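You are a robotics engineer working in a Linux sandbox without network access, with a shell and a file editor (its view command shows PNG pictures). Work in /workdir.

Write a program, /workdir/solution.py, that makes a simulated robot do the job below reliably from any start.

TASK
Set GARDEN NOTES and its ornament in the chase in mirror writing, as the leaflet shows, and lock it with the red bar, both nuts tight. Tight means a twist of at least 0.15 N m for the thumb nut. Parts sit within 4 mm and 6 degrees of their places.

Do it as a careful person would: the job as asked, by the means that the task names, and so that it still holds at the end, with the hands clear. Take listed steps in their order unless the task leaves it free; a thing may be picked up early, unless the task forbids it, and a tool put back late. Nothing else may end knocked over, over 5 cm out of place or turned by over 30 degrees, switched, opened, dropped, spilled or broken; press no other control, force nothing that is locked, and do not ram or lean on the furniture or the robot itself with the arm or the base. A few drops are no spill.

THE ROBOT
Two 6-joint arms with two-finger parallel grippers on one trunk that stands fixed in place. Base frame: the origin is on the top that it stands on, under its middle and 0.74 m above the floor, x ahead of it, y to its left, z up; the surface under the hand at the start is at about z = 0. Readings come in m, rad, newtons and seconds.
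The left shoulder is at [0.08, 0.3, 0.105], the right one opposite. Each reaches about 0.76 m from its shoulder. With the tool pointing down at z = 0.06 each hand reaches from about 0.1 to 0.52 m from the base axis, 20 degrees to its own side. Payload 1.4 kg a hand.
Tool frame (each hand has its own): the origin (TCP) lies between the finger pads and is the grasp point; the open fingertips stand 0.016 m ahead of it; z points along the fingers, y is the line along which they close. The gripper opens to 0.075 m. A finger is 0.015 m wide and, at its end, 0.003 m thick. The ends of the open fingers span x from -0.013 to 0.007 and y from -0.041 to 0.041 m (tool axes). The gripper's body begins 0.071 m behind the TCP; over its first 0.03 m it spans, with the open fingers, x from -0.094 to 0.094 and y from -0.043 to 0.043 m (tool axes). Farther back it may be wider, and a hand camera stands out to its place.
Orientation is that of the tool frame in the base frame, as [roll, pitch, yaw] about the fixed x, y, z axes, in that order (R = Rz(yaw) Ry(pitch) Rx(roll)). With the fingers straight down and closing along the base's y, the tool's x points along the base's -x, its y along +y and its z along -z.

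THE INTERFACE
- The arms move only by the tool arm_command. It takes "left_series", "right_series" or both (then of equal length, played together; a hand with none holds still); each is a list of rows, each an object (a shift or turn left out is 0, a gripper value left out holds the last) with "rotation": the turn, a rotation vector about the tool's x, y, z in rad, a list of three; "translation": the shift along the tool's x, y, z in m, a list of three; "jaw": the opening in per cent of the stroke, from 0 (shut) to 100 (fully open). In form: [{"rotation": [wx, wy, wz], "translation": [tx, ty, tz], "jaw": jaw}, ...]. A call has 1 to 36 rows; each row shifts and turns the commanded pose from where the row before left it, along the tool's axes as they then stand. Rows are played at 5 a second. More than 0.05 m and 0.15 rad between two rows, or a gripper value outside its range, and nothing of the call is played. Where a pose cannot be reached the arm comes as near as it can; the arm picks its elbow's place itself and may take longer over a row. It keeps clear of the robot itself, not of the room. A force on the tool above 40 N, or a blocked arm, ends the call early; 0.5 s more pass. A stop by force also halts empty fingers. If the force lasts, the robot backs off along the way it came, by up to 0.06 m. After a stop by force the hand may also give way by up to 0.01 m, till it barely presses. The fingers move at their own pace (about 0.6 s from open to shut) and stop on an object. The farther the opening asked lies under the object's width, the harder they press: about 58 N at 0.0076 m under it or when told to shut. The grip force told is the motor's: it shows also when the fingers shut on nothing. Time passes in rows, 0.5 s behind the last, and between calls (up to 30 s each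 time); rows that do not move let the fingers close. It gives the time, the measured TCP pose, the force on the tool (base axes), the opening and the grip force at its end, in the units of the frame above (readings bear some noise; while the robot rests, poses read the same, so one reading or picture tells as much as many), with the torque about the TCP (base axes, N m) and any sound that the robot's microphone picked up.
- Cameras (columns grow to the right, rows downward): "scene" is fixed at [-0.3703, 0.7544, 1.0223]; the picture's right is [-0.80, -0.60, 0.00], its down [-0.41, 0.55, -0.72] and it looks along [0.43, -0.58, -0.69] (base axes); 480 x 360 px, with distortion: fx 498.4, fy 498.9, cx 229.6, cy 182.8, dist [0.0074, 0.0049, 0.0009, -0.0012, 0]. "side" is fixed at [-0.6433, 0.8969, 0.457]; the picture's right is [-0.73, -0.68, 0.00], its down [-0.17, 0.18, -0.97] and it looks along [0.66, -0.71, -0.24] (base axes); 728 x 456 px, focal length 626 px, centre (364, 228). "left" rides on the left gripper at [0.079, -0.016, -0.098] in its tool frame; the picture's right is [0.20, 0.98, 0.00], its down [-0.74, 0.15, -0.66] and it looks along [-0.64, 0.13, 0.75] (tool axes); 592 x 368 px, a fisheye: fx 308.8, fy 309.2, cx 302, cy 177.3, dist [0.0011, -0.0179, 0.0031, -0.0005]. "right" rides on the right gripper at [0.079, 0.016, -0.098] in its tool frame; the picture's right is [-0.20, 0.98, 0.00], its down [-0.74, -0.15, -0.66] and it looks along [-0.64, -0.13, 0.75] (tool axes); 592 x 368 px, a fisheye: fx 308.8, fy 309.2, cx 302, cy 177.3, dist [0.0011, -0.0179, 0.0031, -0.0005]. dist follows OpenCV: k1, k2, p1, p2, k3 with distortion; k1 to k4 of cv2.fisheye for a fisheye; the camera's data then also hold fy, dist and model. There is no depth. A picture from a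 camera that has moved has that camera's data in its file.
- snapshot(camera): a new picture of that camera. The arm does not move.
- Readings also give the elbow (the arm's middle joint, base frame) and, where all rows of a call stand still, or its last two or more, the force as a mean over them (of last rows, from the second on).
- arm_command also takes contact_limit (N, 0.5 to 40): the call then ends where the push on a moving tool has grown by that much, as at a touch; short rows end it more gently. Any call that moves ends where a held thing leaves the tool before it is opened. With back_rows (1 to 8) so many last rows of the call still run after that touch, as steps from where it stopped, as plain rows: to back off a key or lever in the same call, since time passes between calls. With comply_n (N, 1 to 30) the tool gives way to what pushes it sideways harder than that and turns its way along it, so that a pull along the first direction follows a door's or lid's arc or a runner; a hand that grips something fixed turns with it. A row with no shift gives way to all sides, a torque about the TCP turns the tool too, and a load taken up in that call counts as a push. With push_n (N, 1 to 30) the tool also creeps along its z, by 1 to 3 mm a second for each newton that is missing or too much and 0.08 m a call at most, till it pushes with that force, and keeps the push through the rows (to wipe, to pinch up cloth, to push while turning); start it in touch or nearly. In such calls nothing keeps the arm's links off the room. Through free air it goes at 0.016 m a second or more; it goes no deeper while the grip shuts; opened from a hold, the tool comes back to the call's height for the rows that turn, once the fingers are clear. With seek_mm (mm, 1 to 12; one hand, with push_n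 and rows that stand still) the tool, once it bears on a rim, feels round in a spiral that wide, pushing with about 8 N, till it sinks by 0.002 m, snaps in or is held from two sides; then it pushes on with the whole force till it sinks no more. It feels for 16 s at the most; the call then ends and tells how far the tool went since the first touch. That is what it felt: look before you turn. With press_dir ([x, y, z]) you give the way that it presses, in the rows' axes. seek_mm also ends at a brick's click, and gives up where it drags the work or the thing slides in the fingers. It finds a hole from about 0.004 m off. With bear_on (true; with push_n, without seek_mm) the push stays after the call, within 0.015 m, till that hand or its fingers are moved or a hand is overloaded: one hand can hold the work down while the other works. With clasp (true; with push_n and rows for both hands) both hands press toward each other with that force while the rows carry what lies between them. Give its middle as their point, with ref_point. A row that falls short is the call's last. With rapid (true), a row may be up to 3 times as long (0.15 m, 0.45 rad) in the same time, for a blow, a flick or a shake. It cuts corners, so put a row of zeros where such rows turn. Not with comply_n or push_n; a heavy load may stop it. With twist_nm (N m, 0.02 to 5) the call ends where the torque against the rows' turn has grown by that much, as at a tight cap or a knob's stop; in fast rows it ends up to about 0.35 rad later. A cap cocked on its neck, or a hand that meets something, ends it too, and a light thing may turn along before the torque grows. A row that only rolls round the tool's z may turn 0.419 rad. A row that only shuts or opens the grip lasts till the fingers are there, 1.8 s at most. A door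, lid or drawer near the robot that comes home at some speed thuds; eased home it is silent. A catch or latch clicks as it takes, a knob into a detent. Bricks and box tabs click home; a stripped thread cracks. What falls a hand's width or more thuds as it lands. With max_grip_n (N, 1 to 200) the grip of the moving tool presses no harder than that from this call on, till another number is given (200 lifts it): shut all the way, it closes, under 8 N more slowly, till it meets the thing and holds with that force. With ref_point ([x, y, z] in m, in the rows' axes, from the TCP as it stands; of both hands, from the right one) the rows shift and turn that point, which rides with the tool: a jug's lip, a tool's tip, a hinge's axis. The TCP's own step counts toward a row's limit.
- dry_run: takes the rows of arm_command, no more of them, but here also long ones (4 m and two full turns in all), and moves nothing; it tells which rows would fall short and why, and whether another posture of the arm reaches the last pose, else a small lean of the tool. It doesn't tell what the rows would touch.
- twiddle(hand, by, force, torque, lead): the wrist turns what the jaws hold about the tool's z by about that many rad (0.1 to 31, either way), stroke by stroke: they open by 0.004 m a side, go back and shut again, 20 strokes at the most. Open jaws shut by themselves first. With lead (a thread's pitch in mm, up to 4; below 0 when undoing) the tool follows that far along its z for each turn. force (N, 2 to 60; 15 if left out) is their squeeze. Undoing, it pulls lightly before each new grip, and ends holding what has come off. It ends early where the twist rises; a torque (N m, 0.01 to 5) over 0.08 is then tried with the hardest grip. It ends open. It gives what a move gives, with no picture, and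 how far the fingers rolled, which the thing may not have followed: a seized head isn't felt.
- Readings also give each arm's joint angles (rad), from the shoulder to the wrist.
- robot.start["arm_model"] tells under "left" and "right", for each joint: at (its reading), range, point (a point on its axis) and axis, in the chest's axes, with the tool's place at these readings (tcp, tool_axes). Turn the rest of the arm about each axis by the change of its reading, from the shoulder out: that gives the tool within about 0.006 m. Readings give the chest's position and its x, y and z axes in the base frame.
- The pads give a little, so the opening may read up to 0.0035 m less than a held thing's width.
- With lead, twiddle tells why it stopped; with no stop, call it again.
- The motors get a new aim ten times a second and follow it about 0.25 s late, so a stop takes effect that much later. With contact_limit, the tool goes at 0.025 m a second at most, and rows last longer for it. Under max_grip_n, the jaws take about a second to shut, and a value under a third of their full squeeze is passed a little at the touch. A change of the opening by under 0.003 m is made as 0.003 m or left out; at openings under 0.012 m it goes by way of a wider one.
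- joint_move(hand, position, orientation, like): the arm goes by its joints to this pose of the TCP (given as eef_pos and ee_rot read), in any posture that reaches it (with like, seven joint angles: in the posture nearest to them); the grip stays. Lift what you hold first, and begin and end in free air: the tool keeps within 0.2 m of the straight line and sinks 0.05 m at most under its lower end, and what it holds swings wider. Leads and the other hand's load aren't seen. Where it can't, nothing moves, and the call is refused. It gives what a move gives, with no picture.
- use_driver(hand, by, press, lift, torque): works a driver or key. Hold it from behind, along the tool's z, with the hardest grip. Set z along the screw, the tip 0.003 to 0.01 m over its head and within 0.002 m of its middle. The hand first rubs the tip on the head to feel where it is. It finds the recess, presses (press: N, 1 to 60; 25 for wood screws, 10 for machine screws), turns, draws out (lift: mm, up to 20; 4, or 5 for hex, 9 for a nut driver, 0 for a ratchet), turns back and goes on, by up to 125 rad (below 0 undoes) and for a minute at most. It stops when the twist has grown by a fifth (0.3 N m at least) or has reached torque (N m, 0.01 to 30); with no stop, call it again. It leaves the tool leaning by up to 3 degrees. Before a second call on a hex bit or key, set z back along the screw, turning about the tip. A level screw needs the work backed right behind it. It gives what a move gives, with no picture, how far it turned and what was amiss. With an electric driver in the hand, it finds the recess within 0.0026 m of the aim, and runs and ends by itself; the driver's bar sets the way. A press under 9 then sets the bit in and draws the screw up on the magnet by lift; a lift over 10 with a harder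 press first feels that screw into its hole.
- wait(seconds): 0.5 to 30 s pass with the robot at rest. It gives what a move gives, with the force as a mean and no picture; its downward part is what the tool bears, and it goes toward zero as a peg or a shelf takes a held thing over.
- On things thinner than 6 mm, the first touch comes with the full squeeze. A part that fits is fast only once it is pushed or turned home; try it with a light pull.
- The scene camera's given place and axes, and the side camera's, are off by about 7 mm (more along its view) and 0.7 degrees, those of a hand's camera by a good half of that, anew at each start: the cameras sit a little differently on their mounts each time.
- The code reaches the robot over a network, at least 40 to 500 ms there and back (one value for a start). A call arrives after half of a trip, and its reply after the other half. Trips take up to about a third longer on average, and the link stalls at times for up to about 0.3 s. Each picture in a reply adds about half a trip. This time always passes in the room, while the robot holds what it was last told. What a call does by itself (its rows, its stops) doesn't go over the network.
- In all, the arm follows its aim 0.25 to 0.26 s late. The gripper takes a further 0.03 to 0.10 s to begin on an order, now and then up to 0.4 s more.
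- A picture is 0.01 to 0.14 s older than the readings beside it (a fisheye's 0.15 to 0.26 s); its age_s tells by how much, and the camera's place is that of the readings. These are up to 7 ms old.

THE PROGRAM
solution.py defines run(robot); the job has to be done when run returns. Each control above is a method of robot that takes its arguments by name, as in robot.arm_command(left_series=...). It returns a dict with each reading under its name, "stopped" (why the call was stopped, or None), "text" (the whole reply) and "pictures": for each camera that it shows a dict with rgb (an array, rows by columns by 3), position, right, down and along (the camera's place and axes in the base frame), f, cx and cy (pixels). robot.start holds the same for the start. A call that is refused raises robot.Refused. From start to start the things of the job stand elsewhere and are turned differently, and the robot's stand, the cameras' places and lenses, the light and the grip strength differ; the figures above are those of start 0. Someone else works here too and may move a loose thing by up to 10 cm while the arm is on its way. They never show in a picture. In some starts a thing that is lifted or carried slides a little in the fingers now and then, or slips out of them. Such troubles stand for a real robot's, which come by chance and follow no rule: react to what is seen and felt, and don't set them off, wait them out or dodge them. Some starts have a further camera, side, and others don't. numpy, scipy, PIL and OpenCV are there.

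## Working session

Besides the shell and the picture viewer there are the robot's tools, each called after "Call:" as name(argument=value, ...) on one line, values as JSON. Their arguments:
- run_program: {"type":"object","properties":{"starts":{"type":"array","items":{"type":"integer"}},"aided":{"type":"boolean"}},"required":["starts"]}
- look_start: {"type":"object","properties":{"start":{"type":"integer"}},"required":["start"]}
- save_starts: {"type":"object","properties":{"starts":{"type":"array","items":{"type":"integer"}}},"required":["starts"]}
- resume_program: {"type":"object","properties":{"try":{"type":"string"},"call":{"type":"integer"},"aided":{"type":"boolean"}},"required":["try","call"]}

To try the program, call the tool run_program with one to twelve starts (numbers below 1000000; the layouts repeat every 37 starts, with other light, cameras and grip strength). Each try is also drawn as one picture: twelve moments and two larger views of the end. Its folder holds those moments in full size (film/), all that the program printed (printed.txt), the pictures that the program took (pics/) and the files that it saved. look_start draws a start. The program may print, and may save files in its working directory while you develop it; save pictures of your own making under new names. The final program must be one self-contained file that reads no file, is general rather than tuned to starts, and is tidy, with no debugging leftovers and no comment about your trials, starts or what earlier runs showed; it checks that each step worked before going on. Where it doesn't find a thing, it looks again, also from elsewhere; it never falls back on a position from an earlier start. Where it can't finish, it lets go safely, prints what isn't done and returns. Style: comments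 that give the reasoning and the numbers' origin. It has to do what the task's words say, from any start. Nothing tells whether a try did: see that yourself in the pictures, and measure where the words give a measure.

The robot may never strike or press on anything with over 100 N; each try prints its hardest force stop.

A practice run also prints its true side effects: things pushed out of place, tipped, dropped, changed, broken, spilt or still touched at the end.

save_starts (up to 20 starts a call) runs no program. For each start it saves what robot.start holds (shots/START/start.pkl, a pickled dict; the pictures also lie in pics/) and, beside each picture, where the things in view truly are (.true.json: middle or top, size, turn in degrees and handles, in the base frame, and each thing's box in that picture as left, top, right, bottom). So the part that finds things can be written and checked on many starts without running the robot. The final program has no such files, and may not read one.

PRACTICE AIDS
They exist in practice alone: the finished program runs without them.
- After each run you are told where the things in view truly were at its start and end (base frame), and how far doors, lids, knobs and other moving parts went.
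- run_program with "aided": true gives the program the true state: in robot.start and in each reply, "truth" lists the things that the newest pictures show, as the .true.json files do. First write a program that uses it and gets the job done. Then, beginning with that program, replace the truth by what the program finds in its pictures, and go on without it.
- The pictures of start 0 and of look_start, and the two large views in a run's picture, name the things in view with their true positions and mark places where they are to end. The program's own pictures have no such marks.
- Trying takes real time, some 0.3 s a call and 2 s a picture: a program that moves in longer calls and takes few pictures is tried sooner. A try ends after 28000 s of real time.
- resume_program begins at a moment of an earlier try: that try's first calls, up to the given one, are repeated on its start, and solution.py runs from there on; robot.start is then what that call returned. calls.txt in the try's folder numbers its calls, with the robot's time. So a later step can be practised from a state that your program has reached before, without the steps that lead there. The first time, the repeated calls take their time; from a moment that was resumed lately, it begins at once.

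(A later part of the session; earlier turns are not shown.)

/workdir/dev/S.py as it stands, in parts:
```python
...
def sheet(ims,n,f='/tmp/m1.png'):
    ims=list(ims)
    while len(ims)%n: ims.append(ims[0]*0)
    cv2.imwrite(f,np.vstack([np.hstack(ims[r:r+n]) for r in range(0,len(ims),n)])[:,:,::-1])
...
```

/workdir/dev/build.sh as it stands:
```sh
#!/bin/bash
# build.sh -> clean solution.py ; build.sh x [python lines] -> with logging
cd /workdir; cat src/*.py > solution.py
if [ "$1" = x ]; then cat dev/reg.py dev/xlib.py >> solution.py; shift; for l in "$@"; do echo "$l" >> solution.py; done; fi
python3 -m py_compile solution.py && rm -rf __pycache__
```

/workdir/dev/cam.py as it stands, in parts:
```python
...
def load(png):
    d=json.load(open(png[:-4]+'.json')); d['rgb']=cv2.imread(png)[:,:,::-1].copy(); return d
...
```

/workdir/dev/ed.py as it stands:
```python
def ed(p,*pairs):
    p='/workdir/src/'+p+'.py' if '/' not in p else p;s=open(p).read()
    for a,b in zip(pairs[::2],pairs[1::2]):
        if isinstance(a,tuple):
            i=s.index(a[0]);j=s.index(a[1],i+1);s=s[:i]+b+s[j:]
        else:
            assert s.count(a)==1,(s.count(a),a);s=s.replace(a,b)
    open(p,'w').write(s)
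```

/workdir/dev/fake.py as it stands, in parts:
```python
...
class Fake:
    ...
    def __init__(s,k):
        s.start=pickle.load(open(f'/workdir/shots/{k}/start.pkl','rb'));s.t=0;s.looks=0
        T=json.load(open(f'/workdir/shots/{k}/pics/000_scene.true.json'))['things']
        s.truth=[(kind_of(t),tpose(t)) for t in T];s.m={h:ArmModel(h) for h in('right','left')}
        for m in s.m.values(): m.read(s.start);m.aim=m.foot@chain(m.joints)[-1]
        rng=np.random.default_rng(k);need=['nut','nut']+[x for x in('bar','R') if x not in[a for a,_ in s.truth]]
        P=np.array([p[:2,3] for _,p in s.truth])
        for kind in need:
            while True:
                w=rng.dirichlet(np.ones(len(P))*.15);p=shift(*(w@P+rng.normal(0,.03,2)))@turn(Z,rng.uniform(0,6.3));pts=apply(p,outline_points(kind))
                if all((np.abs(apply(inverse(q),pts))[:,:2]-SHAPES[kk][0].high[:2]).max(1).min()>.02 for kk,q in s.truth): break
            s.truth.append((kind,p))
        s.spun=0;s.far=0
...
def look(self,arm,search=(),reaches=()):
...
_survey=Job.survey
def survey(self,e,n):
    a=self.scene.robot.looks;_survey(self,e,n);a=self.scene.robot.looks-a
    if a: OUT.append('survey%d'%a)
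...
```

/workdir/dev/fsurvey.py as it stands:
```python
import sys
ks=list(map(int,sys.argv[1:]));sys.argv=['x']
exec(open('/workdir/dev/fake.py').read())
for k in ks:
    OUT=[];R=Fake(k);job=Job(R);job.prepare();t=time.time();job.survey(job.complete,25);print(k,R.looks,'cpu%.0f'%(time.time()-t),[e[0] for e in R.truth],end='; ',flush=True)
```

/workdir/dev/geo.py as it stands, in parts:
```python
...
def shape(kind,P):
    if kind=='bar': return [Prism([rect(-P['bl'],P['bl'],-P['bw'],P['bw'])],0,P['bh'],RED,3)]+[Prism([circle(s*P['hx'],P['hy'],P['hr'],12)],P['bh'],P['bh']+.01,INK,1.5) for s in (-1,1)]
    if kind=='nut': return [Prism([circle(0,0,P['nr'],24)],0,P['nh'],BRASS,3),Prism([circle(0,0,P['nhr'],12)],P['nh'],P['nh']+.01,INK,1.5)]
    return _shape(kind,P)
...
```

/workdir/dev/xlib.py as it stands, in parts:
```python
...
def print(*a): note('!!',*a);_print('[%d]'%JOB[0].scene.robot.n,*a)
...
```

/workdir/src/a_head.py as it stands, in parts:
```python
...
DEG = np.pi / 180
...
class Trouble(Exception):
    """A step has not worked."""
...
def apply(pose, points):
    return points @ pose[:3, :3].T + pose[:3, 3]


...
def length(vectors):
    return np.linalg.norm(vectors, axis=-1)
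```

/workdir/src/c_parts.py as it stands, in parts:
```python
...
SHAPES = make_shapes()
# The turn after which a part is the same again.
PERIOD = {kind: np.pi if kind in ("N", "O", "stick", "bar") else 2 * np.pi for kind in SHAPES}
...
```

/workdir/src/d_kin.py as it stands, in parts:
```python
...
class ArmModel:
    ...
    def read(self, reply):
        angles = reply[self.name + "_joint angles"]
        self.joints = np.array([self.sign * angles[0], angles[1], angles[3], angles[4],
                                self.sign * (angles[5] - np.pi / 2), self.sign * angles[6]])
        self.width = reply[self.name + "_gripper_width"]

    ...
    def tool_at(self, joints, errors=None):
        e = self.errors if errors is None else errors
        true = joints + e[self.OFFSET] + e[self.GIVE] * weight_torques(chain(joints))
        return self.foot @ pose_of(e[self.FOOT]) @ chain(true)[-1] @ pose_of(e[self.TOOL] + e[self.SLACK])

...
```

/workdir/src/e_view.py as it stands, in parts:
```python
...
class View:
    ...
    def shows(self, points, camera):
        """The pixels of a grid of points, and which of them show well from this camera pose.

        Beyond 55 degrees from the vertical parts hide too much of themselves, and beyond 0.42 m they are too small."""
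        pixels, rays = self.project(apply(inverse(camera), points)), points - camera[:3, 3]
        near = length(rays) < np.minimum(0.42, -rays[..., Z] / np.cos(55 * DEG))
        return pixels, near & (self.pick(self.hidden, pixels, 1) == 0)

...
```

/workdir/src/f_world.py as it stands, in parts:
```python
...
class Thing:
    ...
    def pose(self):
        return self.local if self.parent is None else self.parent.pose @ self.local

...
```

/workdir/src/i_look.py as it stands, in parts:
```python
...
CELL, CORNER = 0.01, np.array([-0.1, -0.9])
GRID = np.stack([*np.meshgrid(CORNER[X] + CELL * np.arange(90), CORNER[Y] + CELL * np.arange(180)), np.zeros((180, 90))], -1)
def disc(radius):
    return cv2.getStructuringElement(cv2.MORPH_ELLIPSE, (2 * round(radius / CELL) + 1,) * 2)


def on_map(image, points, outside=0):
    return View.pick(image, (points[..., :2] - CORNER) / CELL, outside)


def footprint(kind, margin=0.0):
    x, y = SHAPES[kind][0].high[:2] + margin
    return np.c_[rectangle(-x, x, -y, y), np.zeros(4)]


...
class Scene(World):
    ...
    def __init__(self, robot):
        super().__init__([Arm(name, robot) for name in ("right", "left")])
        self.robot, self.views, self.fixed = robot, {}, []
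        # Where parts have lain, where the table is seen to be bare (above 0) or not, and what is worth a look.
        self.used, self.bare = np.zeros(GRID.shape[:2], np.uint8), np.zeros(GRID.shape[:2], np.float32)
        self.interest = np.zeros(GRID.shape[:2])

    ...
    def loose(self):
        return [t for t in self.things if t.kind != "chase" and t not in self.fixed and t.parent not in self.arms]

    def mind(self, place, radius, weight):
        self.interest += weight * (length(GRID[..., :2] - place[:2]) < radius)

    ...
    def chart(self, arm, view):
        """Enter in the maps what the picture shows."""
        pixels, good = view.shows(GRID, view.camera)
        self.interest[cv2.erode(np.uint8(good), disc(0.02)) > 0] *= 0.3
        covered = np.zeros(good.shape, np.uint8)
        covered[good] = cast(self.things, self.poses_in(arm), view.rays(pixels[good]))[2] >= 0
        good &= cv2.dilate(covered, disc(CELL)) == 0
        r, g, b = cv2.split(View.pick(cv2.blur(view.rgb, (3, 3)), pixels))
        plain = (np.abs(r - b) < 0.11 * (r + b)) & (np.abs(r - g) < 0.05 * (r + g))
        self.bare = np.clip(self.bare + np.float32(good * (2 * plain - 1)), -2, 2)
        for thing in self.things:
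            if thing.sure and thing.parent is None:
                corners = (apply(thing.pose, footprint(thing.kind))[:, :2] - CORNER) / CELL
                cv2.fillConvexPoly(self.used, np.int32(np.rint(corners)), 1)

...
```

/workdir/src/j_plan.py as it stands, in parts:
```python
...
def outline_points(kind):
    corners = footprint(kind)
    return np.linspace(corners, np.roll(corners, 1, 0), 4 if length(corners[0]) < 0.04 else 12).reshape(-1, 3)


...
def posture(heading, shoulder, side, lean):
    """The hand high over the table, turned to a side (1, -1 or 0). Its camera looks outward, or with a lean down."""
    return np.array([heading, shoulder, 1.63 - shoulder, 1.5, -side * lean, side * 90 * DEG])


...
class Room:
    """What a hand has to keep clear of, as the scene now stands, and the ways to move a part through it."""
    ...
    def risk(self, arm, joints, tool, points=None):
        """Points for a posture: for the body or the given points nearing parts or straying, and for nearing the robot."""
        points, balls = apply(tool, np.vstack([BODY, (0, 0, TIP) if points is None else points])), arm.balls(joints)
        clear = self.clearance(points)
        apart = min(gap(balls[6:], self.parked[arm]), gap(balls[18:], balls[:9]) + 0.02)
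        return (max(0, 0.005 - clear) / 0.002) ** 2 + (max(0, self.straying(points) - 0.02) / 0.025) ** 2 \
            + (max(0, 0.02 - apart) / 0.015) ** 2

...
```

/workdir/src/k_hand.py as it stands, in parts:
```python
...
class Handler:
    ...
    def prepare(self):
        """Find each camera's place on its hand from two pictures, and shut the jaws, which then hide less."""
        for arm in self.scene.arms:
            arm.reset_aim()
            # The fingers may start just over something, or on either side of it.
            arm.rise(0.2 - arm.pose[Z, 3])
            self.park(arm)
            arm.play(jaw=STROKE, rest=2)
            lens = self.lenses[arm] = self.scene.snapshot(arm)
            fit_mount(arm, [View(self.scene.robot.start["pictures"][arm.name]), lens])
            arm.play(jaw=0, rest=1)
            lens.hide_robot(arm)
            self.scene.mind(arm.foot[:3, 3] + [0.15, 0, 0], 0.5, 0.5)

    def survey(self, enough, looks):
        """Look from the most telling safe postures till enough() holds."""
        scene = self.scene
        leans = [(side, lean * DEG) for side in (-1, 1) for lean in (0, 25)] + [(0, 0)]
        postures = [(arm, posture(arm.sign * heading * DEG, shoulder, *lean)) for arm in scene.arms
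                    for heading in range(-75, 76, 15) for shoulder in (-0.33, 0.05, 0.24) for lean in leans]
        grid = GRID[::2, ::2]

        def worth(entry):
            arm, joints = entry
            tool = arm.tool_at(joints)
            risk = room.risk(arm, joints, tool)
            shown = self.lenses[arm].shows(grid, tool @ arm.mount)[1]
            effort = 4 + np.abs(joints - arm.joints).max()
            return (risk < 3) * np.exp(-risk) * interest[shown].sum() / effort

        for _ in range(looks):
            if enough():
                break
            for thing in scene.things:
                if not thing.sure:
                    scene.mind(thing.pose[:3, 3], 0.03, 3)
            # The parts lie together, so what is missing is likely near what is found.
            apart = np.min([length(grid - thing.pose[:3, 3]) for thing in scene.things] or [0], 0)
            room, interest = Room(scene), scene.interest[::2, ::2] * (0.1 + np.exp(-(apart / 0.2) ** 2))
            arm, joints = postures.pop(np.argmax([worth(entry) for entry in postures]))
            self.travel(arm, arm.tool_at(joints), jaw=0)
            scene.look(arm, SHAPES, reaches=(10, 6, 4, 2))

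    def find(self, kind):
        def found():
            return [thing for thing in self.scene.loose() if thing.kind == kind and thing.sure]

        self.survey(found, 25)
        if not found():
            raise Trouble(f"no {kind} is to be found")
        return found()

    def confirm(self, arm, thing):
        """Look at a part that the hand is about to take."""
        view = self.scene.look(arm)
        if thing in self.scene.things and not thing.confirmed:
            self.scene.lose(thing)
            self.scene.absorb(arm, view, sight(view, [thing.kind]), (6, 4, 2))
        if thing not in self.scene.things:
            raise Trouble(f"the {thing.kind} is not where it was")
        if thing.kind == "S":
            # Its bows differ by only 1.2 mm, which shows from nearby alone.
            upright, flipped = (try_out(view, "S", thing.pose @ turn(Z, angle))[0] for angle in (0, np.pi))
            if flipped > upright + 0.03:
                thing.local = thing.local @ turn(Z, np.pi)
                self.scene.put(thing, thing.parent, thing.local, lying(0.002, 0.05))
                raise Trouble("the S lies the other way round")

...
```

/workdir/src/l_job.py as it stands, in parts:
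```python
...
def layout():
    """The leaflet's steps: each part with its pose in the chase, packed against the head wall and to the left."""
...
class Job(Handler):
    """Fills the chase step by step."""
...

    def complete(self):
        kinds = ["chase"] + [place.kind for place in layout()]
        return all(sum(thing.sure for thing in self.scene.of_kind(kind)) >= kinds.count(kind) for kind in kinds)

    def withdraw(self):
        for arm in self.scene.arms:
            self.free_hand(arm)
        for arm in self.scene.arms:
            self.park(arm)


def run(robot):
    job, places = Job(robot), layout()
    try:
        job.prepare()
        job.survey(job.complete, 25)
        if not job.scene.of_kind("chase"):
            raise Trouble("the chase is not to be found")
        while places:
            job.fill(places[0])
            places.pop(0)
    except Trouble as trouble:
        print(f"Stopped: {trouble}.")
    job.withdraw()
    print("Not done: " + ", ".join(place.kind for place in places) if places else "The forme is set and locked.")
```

```bash
cd /workdir && python3 - <<'E'
exec(open('dev/ed.py').read())
ed('i_look',
'''def on_map(''','''def well_within(shown, cell=CELL):
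    """Where the middle of a small part, and of a long one, may lie for a picture to show enough of it."""
    return np.array([cv2.erode(np.uint8(shown), disc(radius * CELL / cell)) for radius in (0.02, 0.06)]) > 0


def on_map(''',
'''is worth a look.
''','''is worth a look
        # for a small part and for a long one.
''',
'self.interest = np.zeros(GRID.shape[:2])','self.interest = np.zeros((2, *GRID.shape[:2]))',
'self.interest[cv2.erode(np.uint8(good), disc(0.02)) > 0] *= 0.3','self.interest[well_within(good)] *= 0.3')
ed('k_hand',
('    def survey(self','        scene = self.scene'),
'''    def missing(self, kinds):
        for thing in self.scene.things:
            if thing.sure and thing.kind in kinds and thing not in self.scene.fixed:
                kinds = kinds[:kinds.index(thing.kind)] + kinds[kinds.index(thing.kind) + 1:]
        return kinds

    def survey(self, kinds, looks=25):
        """Look from the most telling safe postures till a part is known for each of these kinds."""
''',
'''            shown = self.lenses[arm].shows(grid, tool @ arm.mount)[1]
''','''            shown = well_within(self.lenses[arm].shows(grid, tool @ arm.mount)[1], 2 * CELL)
''',
'''            if enough():
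                break
            for thing in scene.things:
                if not thing.sure:
                    scene.mind(thing.pose[:3, 3], 0.03, 3)
''','''            sizes = {int(kind in LONG) for kind in self.missing(kinds)}
            if not sizes:
                break
''',
('            room, interest = Room','            arm, joints = postures'),
'''            interest = scene.interest[:, ::2, ::2] * (0.1 + np.exp(-(apart / 0.2) ** 2))
            interest[list({0, 1} - sizes)] = 0
            for thing in scene.things:
                if not thing.sure:
                    interest[0] += 3 * (length(grid - thing.pose[:3, 3]) < 0.03)
            room = Room(scene)
''',
('    def find(self','    def confirm'),
'''    def find(self, kind):
        self.survey([kind])
        if self.missing([kind]):
            raise Trouble(f"no {kind} is to be found")
        return [thing for thing in self.scene.loose() if thing.kind == kind and thing.sure]

''')
ed('c_parts','# The turn after','LONG = "stick", "bar", "chase"\n# The turn after')
ed('l_job',('    def complete(self','    def withdraw'),'',
'job.survey(job.complete, 25)','job.survey(["chase"] + [place.kind for place in places], 30)')
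ed('dev/fake.py','def survey(self,e,n):','def survey(self,e,n=25):')
ed('dev/fsurvey.py','job.survey(job.complete,25)','job.survey(["chase"]+[p.kind for p in layout()],30)')
E
python3 dev/fsurvey.py $(seq 0 2 36) > /tmp/f1.txt & python3 dev/fsurvey.py $(seq 1 2 36); wait; echo; cat /tmp/f1.txt
```

```text
1 12 cpu4 []; 3 10 cpu3 []; 5 16 cpu5 []; 7 11 cpu4 []; 9 14 cpu5 []; 11 21 cpu7 []; 13 16 cpu5 []; 15 13 cpu4 []; 17 16 cpu5 []; 19 10 cpu3 []; 21 15 cpu5 []; 23 17 cpu5 []; 25 14 cpu5 []; 27 11 cpu4 []; 29 30 cpu9 ['chase']; 31 16 cpu5 []; 33 13 cpu4 []; 35 14 cpu5 []; 
0 13 cpu4 []; 2 23 cpu7 []; 4 14 cpu4 []; 6 11 cpu4 []; 8 15 cpu5 []; 10 18 cpu6 []; 12 14 cpu5 []; 14 11 cpu3 []; 16 24 cpu7 []; 18 11 cpu3 []; 20 10 cpu3 []; 22 17 cpu6 []; 24 10 cpu3 []; 26 22 cpu7 []; 28 14 cpu4 []; 30 30 cpu10 ['stick']; 32 14 cpu4 []; 34 10 cpu3 []; 36 10 cpu3 []; 
```

```bash
cd /workdir && cat > /tmp/t1.py <<'E'
import sys
k=int(sys.argv[1]);sys.argv=['x']
exec(open('/workdir/dev/fake.py').read())
OUT=[]
R=Fake(k);job=Job(R);job.prepare();print([(e[0],e[1][:2,3]*1e3) for e in R.truth if e[0] in LONG])
_tr=Job.travel
ims=[]
def tr(self,arm,tool,jaw=None):
    _tr(self,arm,tool,jaw);print(arm.name[0],(arm.joints/DEG).round(),(arm.pose@arm.mount)[:3,3]*1e3,[e[0] for e in R.truth if e[0] in LONG],len(R.truth),[t.kind for t in self.scene.things if not t.sure])
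    g=self.lenses[arm].shows(GRID,arm.pose@arm.mount)[1];im=np.stack([g*120,self.scene.interest[1]*400,self.scene.used*255],-1).clip(0,255).astype(np.uint8)
    for e in R.truth: cv2.polylines(im,[np.int32((apply(e[1],footprint(e[0]))[:,:2]-CORNER)/CELL)],1,(255,255,255))
    ims.append(cv2.resize(im.transpose(1,0,2)[::-1,::-1],None,fx=1.5,fy=1.5))
Job.travel=tr
job.survey(["chase"]+[p.kind for p in layout()],20)
sheet(ims,5)
E
python3 /tmp/t1.py 29 | cut -c1-160
```

```text
[('chase', array([429., -14.])), ('stick', array([385., 219.])), ('stick', array([514., 353.])), ('stick', array([ 374., -342.])), ('bar', array([230. , -39.8])
r [60. 14. 80. 86.  0.  0.] [ 150.9 -110.2  263.2] ['chase', 'stick', 'stick', 'stick', 'bar'] 19 []
r [45. 14. 80. 86.  0.  0.] [ 196.9 -140.2  263.2] ['chase', 'stick', 'stick', 'stick'] 13 ['G', 'R', 'N', 'N', 'nut', 'bar']
l [-60.  14.  80.  86.  -0.  -0.] [150.9 110.2 263.2] ['chase', 'stick', 'stick', 'stick'] 12 ['nut']
l [-45.  14.  80.  86.  -0.  -0.] [196.9 140.2 263.2] ['chase', 'stick', 'stick'] 6 ['stick', 'A', 'O', 'T', 'E', 'S']
l [-60. -19. 112.  86.  -0.  -0.] [ 76.7 238.6 256.5] ['chase', 'stick', 'stick'] 5 ['E']
l [-15.   3.  91.  86. -25.  90.] [353.3 366.4 329.9] ['chase', 'stick', 'stick'] 4 ['E', 'leaf']
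r [ 45.  14.  80.  86.  25. -90.] [ 382.2 -175.8  322.7] ['chase', 'stick'] 3 ['stick']
r [ 15.   3.  91.  86.  25. -90.] [ 353.3 -366.4  329.9] ['chase', 'stick'] 2 ['stick', 'D']
l [-15.  14.  80.  86.  -0.  -0.] [258.5 230.  263.2] ['chase'] 1 ['stick', 'stick']
r [-15. -19. 112.  86. -25.  90.] [ 289.2 -216.4  316.4] ['chase'] 1 ['stick']
r [ 30. -19. 112.  86. -25.  90.] [163.  -78.9 316.4] ['chase'] 1 []
r [ 60.  14.  80.  86. -25.  90.] [112.8  71.4 323.1] ['chase'] 1 []
l [-75. -19. 112.  86.  -0.  90.] [222.  169.5 257.8] ['chase'] 1 []
l [-45. -19. 112.  86.  -0.  90.] [265.6 268.  257.8] ['chase'] 1 []
l [-15. -19. 112.  86.  -0.  90.] [254.1 375.  257.8] ['chase'] 1 []
l [-45.  14.  80.  86. -25.  90.] [382.2 175.8 322.7] ['chase'] 1 []
r [ 0. 14. 80. 86.  0.  0.] [ 269.8 -283.8  263.2] ['chase'] 1 []
l [ 15. -19. 112.  86.  -0. -90.] [285.3 233.4 258.2] ['chase'] 1 []
l [ -0. -19. 112.  86.  -0. -90.] [260.4 177.3 258.2] ['chase'] 1 []
l [-15. -19. 112.  86.  -0. -90.] [221.8 129.6 258.2] ['chase'] 1 []
```

View /tmp/m1.png

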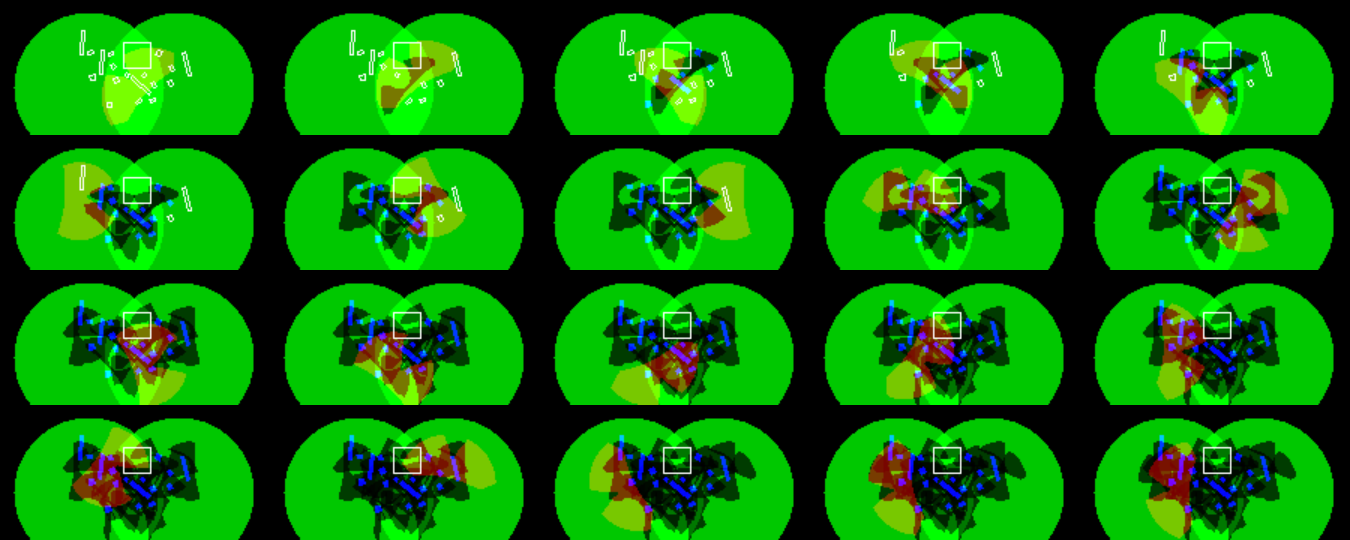

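```bash
cd /workdir && python3 - <<'E'
import json,numpy as np
P=[];C=[]
for k in range(37):
    T=json.load(open(f'/workdir/shots/{k}/pics/000_scene.true.json'))['things']
    P+=[t['centre'][:2] for t in T[1:]];C.append(T[0]['centre'][:2])
P=np.array(P);C=np.array(C);print(P.min(0),P.max(0),np.percentile(P[:,0],[1,5,50,95,99]));print(C.min(0),C.max(0));print(np.round(C,2).tolist())
r=np.minimum(np.hypot(P[:,0]-.06,P[:,1]-.3),np.hypot(P[:,0]-.06,P[:,1]+.3));print(np.percentile(r,[0,1,5,50,95,99,100]))
exec(open('dev/ed.py').read())
ed('k_hand','self.scene.mind(arm.foot[:3, 3] + [0.15, 0, 0], 0.5, 0.5)','self.scene.mind(arm.foot[:3, 3], 0.58, 0.5 * (GRID[..., X] > 0.1))')
ed('i_look','self.interest += weight * (length(GRID[..., :2] - place[:2]) < radius)','self.interest = np.maximum(self.interest, weight * (length(GRID[..., :2] - place[:2]) < radius))')
E
python3 dev/fsurvey.py $(seq 0 2 36) > /tmp/f1.txt & python3 dev/fsurvey.py $(seq 1 2 36); wait; echo; cat /tmp/f1.txt
```

```text
[ 0.022 -0.707] [0.594 0.38 ] [0.0937  0.1267  0.33    0.4983  0.55392]
[ 0.265 -0.438] [0.43  0.088]
[[0.38, -0.03], [0.42, -0.03], [0.38, -0.03], [0.32, -0.03], [0.34, 0.09], [0.36, -0.04], [0.38, -0.03], [0.38, -0.03], [0.36, -0.1], [0.38, -0.03], [0.36, 0.02], [0.37, -0.03], [0.37, -0.02], [0.36, -0.03], [0.39, 0.01], [0.41, -0.11], [0.38, -0.44], [0.38, -0.03], [0.37, -0.05], [0.38, -0.13], [0.39, -0.14], [0.43, -0.01], [0.36, -0.24], [0.31, -0.1], [0.38, -0.08], [0.39, -0.12], [0.4, -0.17], [0.37, -0.01], [0.32, -0.13], [0.43, -0.01], [0.4, -0.13], [0.38, -0.03], [0.36, -0.04], [0.4, -0.07], [0.34, -0.09], [0.26, -0.1], [0.37, -0.03]]
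[0.08276473 0.10017727 0.14805222 0.30012331 0.4815316  0.51157941
 0.55660129]
1 22 cpu7 []; 3 9 cpu3 []; 5 13 cpu4 []; 7 10 cpu3 []; 9 11 cpu3 []; 11 16 cpu5 []; 13 11 cpu3 []; 15 12 cpu4 []; 17 14 cpu4 []; 19 14 cpu4 []; 21 9 cpu3 []; 23 14 cpu5 []; 25 8 cpu2 []; 27 12 cpu4 []; 29 18 cpu6 []; 31 19 cpu6 []; 33 11 cpu4 []; 35 30 cpu10 ['leaf']; 
0 14 cpu4 []; 2 9 cpu3 []; 4 20 cpu6 []; 6 17 cpu5 []; 8 12 cpu4 []; 10 13 cpu4 []; 12 12 cpu4 []; 14 17 cpu5 []; 16 18 cpu5 []; 18 16 cpu5 []; 20 11 cpu4 []; 22 14 cpu4 []; 24 14 cpu4 []; 26 13 cpu4 []; 28 30 cpu10 ['A']; 30 15 cpu5 []; 32 12 cpu4 []; 34 15 cpu5 []; 36 25 cpu8 []; 
```

```bash
cd /workdir && python3 - <<'E'
exec(open('dev/ed.py').read())
ed('k_hand','0.5 * (GRID[..., X] > 0.1))','np.clip(4 * GRID[..., X], 0, 0.4) + 0.1 * (GRID[..., X] > 0))')
E
python3 dev/fsurvey.py $(seq 0 2 36) > /tmp/f1.txt & python3 dev/fsurvey.py $(seq 1 2 36); wait; echo; cat /tmp/f1.txt; dev/build.sh x
```

```text
1 30 cpu9 ['stick']; 3 8 cpu3 []; 5 15 cpu5 []; 7 10 cpu3 []; 9 12 cpu4 []; 11 18 cpu6 []; 13 10 cpu3 []; 15 9 cpu3 []; 17 9 cpu3 []; 19 12 cpu4 []; 21 28 cpu9 []; 23 19 cpu6 []; 25 8 cpu3 []; 27 15 cpu5 []; 29 30 cpu9 ['chase']; 31 30 cpu10 ['nut']; 33 11 cpu4 []; 35 15 cpu5 []; 
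0 14 cpu4 []; 2 16 cpu5 []; 4 13 cpu4 []; 6 13 cpu4 []; 8 15 cpu5 []; 10 14 cpu5 []; 12 13 cpu4 []; 14 17 cpu6 []; 16 23 cpu7 []; 18 11 cpu3 []; 20 13 cpu4 []; 22 11 cpu4 []; 24 12 cpu4 []; 26 18 cpu6 []; 28 14 cpu4 []; 30 18 cpu6 []; 32 14 cpu4 []; 34 12 cpu4 []; 36 16 cpu5 []; 
```

```bash
cd /workdir && sed -i 's/,20)$/,15)/' /tmp/t1.py && python3 /tmp/t1.py 1 | cut -c1-130 | head -1; cp /tmp/m1.png /tmp/a.png; sed -i 's/interest\[1\]/interest[0]/' /tmp/t1.py;  python3 /tmp/t1.py 31 | cut -c1-130 | head -1; python3 -c "
import cv2,numpy as np
cv2.imwrite('/tmp/m1.png',np.vstack([cv2.imread('/tmp/a.png'),cv2.imread('/tmp/m1.png')]))"
```

```text
[('chase', array([416., -32.])), ('stick', array([266., 218.])), ('stick', array([309., 332.])), ('stick', array([ 504., -362.])),
[('chase', array([375., -30.])), ('stick', array([376., 288.])), ('stick', array([381., 367.])), ('stick', array([ 395., -391.])),
```

View /tmp/m1.png

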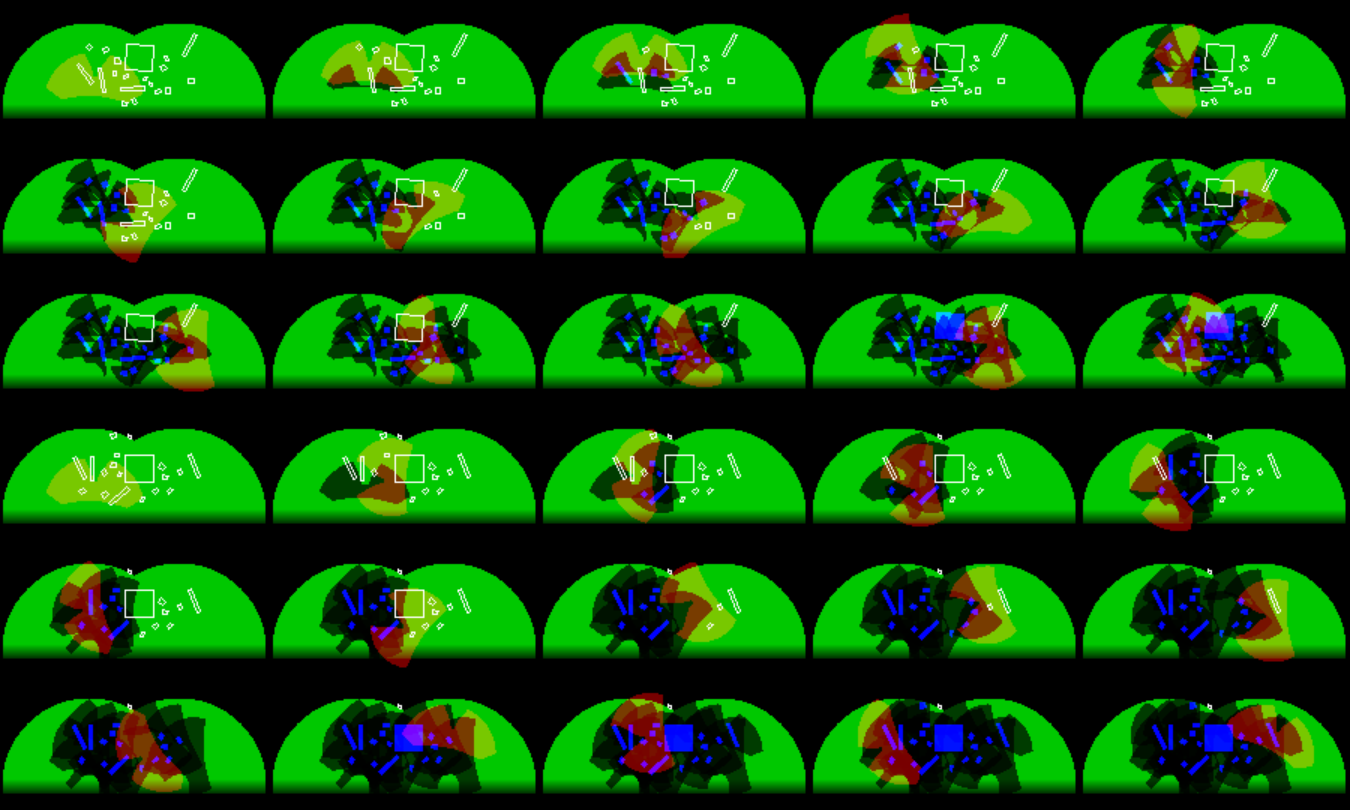

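```bash
cd /workdir && cat > /tmp/t2.py <<'E'
import sys
ks=list(map(int,sys.argv[1:]));sys.argv=['x']
exec(open('/workdir/dev/fake.py').read())
for k in ks:
    OUT=[]
    R=Fake(k);job=Job(R);job.prepare();job.survey(["chase"]+[p.kind for p in layout()],20);room=Room(job.scene)
    leans = [(side, lean * DEG) for side in (-1, 1) for lean in (0, 25)] + [(0, 0)]
    for e in R.truth:
      print(k,e[0],e[1][:2,3]*1e3)
      for arm in job.scene.arms:
        for h in range(-75,76,15):
            for s in (-.33,.05,.24):
                for l in leans:
                    q=posture(arm.sign*h*DEG,s,*l);t=arm.tool_at(q)
                    sh=job.lenses[arm].shows(apply(e[1],outline_points(e[0])*.8)[None],t@arm.mount)[1].mean()
                    if sh>(.9 if e[0]!='chase' else .7): print(' ',arm.name,h,s,l[0],round(l[1]/DEG),'%.2f risk %.1f'%(sh,room.risk(arm,q,t)))
E
python3 /tmp/t2.py 1 29 21
```

```text
1 stick [ 504. -362.]
  right -30 0.05 1 25 1.00 risk 4.6
  right -30 0.24 1 25 1.00 risk 15.5
  right -30 0.24 0 0 1.00 risk 21.1
  right -15 0.05 -1 0 1.00 risk 16.3
  right -15 0.05 1 25 1.00 risk 0.0
  right -15 0.24 1 0 0.96 risk 13.9
  right -15 0.24 1 25 1.00 risk 10.5
  right -15 0.24 0 0 1.00 risk 15.1
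  right 0 0.05 -1 0 1.00 risk 8.2
  right 0 0.05 -1 25 1.00 risk 10.6
  right 0 0.05 1 0 1.00 risk 0.0
  right 0 0.24 -1 0 1.00 risk 21.1
  right 0 0.24 1 0 1.00 risk 0.0
  right 15 0.05 -1 25 1.00 risk 0.0
  right 15 0.24 -1 25 1.00 risk 16.3
29 chase [429. -14.]
  right 15 0.24 0 0 0.75 risk 0.0
  right 30 0.05 1 25 0.94 risk 0.0
  right 30 0.24 -1 0 0.90 risk 0.0
  right 30 0.24 1 25 1.00 risk 0.0
  right 45 0.05 -1 0 0.92 risk 0.0
  right 45 0.05 1 0 0.96 risk 0.0
  right 45 0.24 -1 0 0.81 risk 0.0
  right 45 0.24 1 0 1.00 risk 0.0
  right 60 0.05 -1 25 0.92 risk 0.0
  right 60 0.24 -1 25 0.92 risk 0.0
  left 30 0.05 -1 25 0.88 risk 0.0
  left 30 0.24 -1 25 1.00 risk 0.0
  left 45 0.05 -1 0 0.94 risk 0.0
  left 45 0.05 1 0 0.94 risk 0.0
  left 45 0.24 -1 0 1.00 risk 0.0
  left 45 0.24 1 0 0.96 risk 0.0
  left 60 0.05 1 25 0.81 risk 0.0
  left 60 0.24 1 25 1.00 risk 0.0
21 chase [430. -10.]
  right 15 0.24 0 0 0.71 risk 0.0
  right 30 0.05 1 25 0.94 risk 0.0
  right 30 0.24 -1 0 0.85 risk 0.0
  right 30 0.24 1 25 1.00 risk 0.0
  right 45 0.05 -1 0 0.94 risk 0.0
  right 45 0.05 1 0 0.94 risk 0.0
  right 45 0.24 -1 0 0.83 risk 0.0
  right 45 0.24 1 0 1.00 risk 0.0
  right 60 0.05 -1 25 0.92 risk 0.0
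  right 60 0.24 -1 25 0.94 risk 0.0
  left 30 0.05 -1 25 0.88 risk 0.0
  left 30 0.24 -1 25 1.00 risk 0.0
  left 45 0.05 -1 0 0.94 risk 0.0
  left 45 0.05 1 0 0.96 risk 0.0
  left 45 0.24 -1 0 1.00 risk 0.0
  left 45 0.24 1 0 0.94 risk 0.0
  left 60 0.05 1 25 0.83 risk 0.0
  left 60 0.24 1 25 1.00 risk 0.0
```

```bash
cd /workdir && python3 - <<'E'
exec(open('dev/ed.py').read())
ed('i_look','self.interest[well_within(good)] *= 0.3','self.interest[well_within(good)] *= 0.12')
ed('k_hand',
'''            sizes = {int(kind in LONG) for kind in self.missing(kinds)}
            if not sizes:
                break
''','''            missing = set(self.missing(kinds))
            if not missing:
                break
''',
('            # The parts lie together','            for thing in scene.things:\n                if not thing.sure'),
'''            # The parts lie together, so what is missing is likely near what is found, where there is room for it.
            apart = np.min([length(grid - thing.pose[:3, 3]) for thing in scene.things] or [1], 0)
            interest = scene.interest[:, ::2, ::2] * (0.1 + np.exp(-(apart / 0.2) ** 2))
            interest[0] *= bool(missing - LONG)
            interest[1] *= apart > min([SHAPES[kind][0].high[Y] + 0.02 for kind in missing & LONG], default=9)
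''')
ed('c_parts','LONG = "stick", "bar", "chase"','LONG = {"stick", "bar", "chase"}')
E
sed -i 's/p=shift(\*(w@P+rng.normal(0,.03,2)))/p=shift(*(w@P+rng.normal(0,.03,2)).clip(-1,.46))/' dev/fake.py
python3 dev/fsurvey.py $(seq 0 2 36) > /tmp/f1.txt & python3 dev/fsurvey.py $(seq 1 2 36); wait; echo; cat /tmp/f1.txt; dev/build.sh x
```

```text
1 30 cpu9 ['stick']; 3 8 cpu2 []; 5 14 cpu4 []; 7 10 cpu3 []; 9 12 cpu4 []; 11 10 cpu3 []; 13 10 cpu3 []; 15 10 cpu3 []; 17 9 cpu3 []; 19 9 cpu3 []; 21 15 cpu5 []; 23 30 cpu10 ['T']; 25 11 cpu3 []; 27 19 cpu6 []; 29 10 cpu3 []; 31 19 cpu6 []; 33 14 cpu4 []; 35 11 cpu3 []; 
0 15 cpu5 []; 2 8 cpu2 []; 4 13 cpu4 []; 6 12 cpu4 []; 8 30 cpu9 ['bar']; 10 30 cpu9 ['A']; 12 12 cpu4 []; 14 11 cpu4 []; 16 30 cpu10 []; 18 10 cpu3 []; 20 13 cpu4 []; 22 11 cpu3 []; 24 14 cpu4 []; 26 14 cpu4 []; 28 16 cpu5 []; 30 17 cpu5 []; 32 14 cpu4 []; 34 18 cpu5 []; 36 10 cpu3 []; 
```

```bash
cd /workdir && sed -i 's/,15)$/,20)/' /tmp/t1.py; python3 /tmp/t1.py 23 | cut -c1-130 | tail -12; cp /tmp/m1.png /tmp/a.png; sed -i 's/interest\[0\]/interest[1]/' /tmp/t1.py;  python3 /tmp/t1.py 1 | cut -c1-130 | tail -12; python3 -c "
import cv2,numpy as np
cv2.imwrite('/tmp/m1.png',np.vstack([cv2.imread('/tmp/a.png'),cv2.imread('/tmp/m1.png')]))"
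```

```text
r [-15.  14.  80.  86. -25.  90.] [ 432.4 -254.8  323.1] [] 1 ['G']
l [ 15. -19. 112.  86.  -0. -90.] [285.3 233.4 258.2] [] 1 []
r [-15.   3.  91.  86.  -0.   0.] [ 219.  -325.8  270.5] [] 1 []
l [ 15. -19. 112.  86.   0.  -0.] [123.6 300.3 256.5] [] 1 []
r [ 45. -19. 112.  86.  -0. -90.] [ 265.6 -268.   257.8] [] 1 []
l [-30.   3.  91.  86.   0.  90.] [352.4 272.9 271.7] [] 1 []
l [-15. -19. 112.  86. -25.  90.] [257.9 391.9 316. ] [] 1 []
r [-15. -19. 112.  86.  -0.  90.] [ 285.3 -233.4  258.2] [] 1 []
r [-15.   3.  91.  86.  -0.  90.] [ 380.7 -258.9  272.1] [] 1 []
l [-75. -19. 112.  86.   0.  90.] [222.  169.5 257.8] [] 1 []
l [-45. -19. 112.  86.   0.  90.] [265.6 268.  257.8] [] 1 []
l [-30. -19. 112.  86. -25.  90.] [274.9 337.6 316. ] [] 1 []
l [  0.  14.  80.  86.  -0. -90.] [408.7 177.3 264.8] ['stick'] 3 ['stick', 'A']
l [ 15.   3.  91.  86.  -0. -90.] [380.7 258.9 272.1] ['stick'] 3 []
r [-15. -19. 112.  86.  -0.   0.] [ 123.6 -300.3  256.5] ['stick'] 3 []
r [ 75.   3.  91.  86.  -0. -90.] [247.6 -74.1 271.7] ['stick'] 3 []
r [ 75. -19. 112.  86.  -0. -90.] [ 222.  -169.5  257.8] ['stick'] 1 ['G', 'D']
r [ 60. -19. 112.  86.  25. -90.] [ 264.9 -225.1  316. ] ['stick'] 1 []
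r [ 45. -19. 112.  86.  25. -90.] [ 277.3 -280.7  316. ] ['stick'] 1 []
r [-15. -19. 112.  86.   0.  90.] [ 285.3 -233.4  258.2] ['stick'] 1 []
r [  0. -19. 112.  86.   0.  90.] [ 260.4 -177.3  258.2] ['stick'] 1 []
r [  0.  14.  80.  86. -25.  90.] [ 408.  -160.   323.1] ['stick'] 1 []
r [-30. -19. 112.  86.   0.  90.] [ 294.9 -293.9  258.2] ['stick'] 1 []
r [ 15. -19. 112.  86.   0.  90.] [ 221.8 -129.6  258.2] ['stick'] 1 []
```

View /tmp/m1.png

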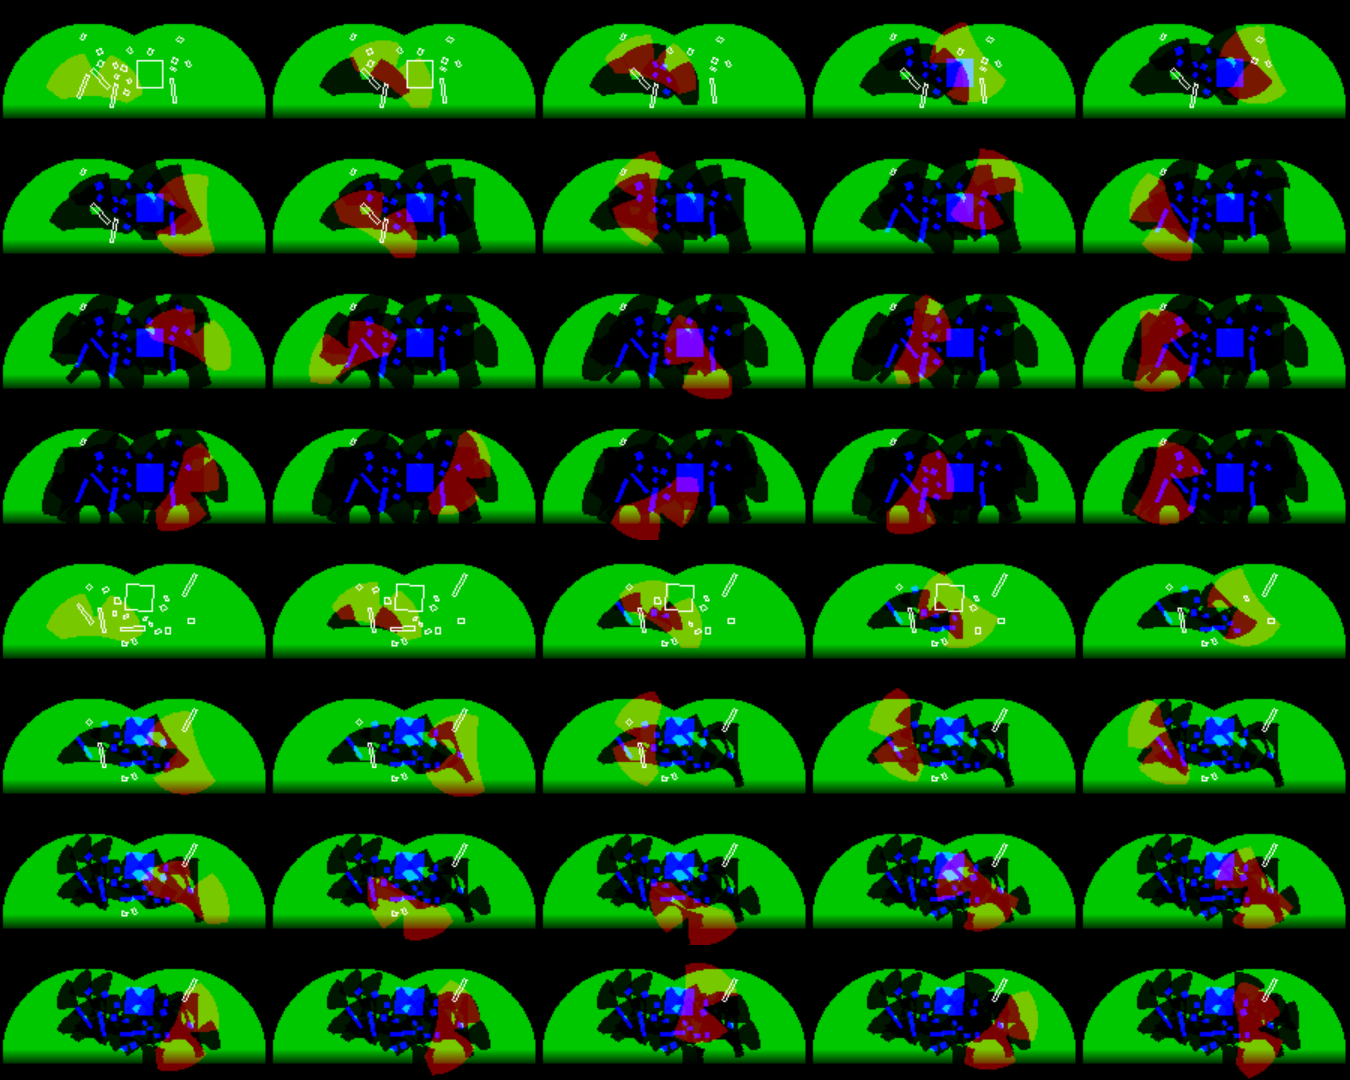

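```bash
cd /workdir && python3 - <<'E'
exec(open('dev/ed.py').read())
ed('k_hand',
'''            scene.look(arm, SHAPES, reaches=(10, 6, 4, 2))
''','''            view = scene.look(arm, SHAPES, reaches=(10, 6, 4, 2))
            # What the arms have hidden is less worth another look, too.
            scene.interest[well_within(self.lenses[arm].shows(GRID, view.camera)[1])] *= 0.3
''')
ed('i_look','self.interest[well_within(good)] *= 0.12','self.interest[well_within(good)] *= 0.3')
E
python3 dev/fsurvey.py $(seq 0 2 36) > /tmp/f1.txt & python3 dev/fsurvey.py $(seq 1 2 36); wait; echo; cat /tmp/f1.txt; dev/build.sh x
```

```text
1 22 cpu7 []; 3 8 cpu2 []; 5 13 cpu4 []; 7 10 cpu3 []; 9 12 cpu4 []; 11 10 cpu3 []; 13 10 cpu3 []; 15 10 cpu3 []; 17 9 cpu3 []; 19 10 cpu3 []; 21 9 cpu3 []; 23 11 cpu4 []; 25 11 cpu4 []; 27 18 cpu6 []; 29 10 cpu3 []; 31 20 cpu7 []; 33 14 cpu5 []; 35 20 cpu7 []; 
0 16 cpu5 []; 2 8 cpu2 []; 4 16 cpu5 []; 6 12 cpu4 []; 8 21 cpu7 []; 10 12 cpu4 []; 12 12 cpu4 []; 14 12 cpu4 []; 16 19 cpu6 []; 18 10 cpu3 []; 20 13 cpu4 []; 22 12 cpu4 []; 24 13 cpu4 []; 26 14 cpu5 []; 28 16 cpu5 []; 30 15 cpu5 []; 32 13 cpu4 []; 34 18 cpu6 []; 36 10 cpu3 []; 
```

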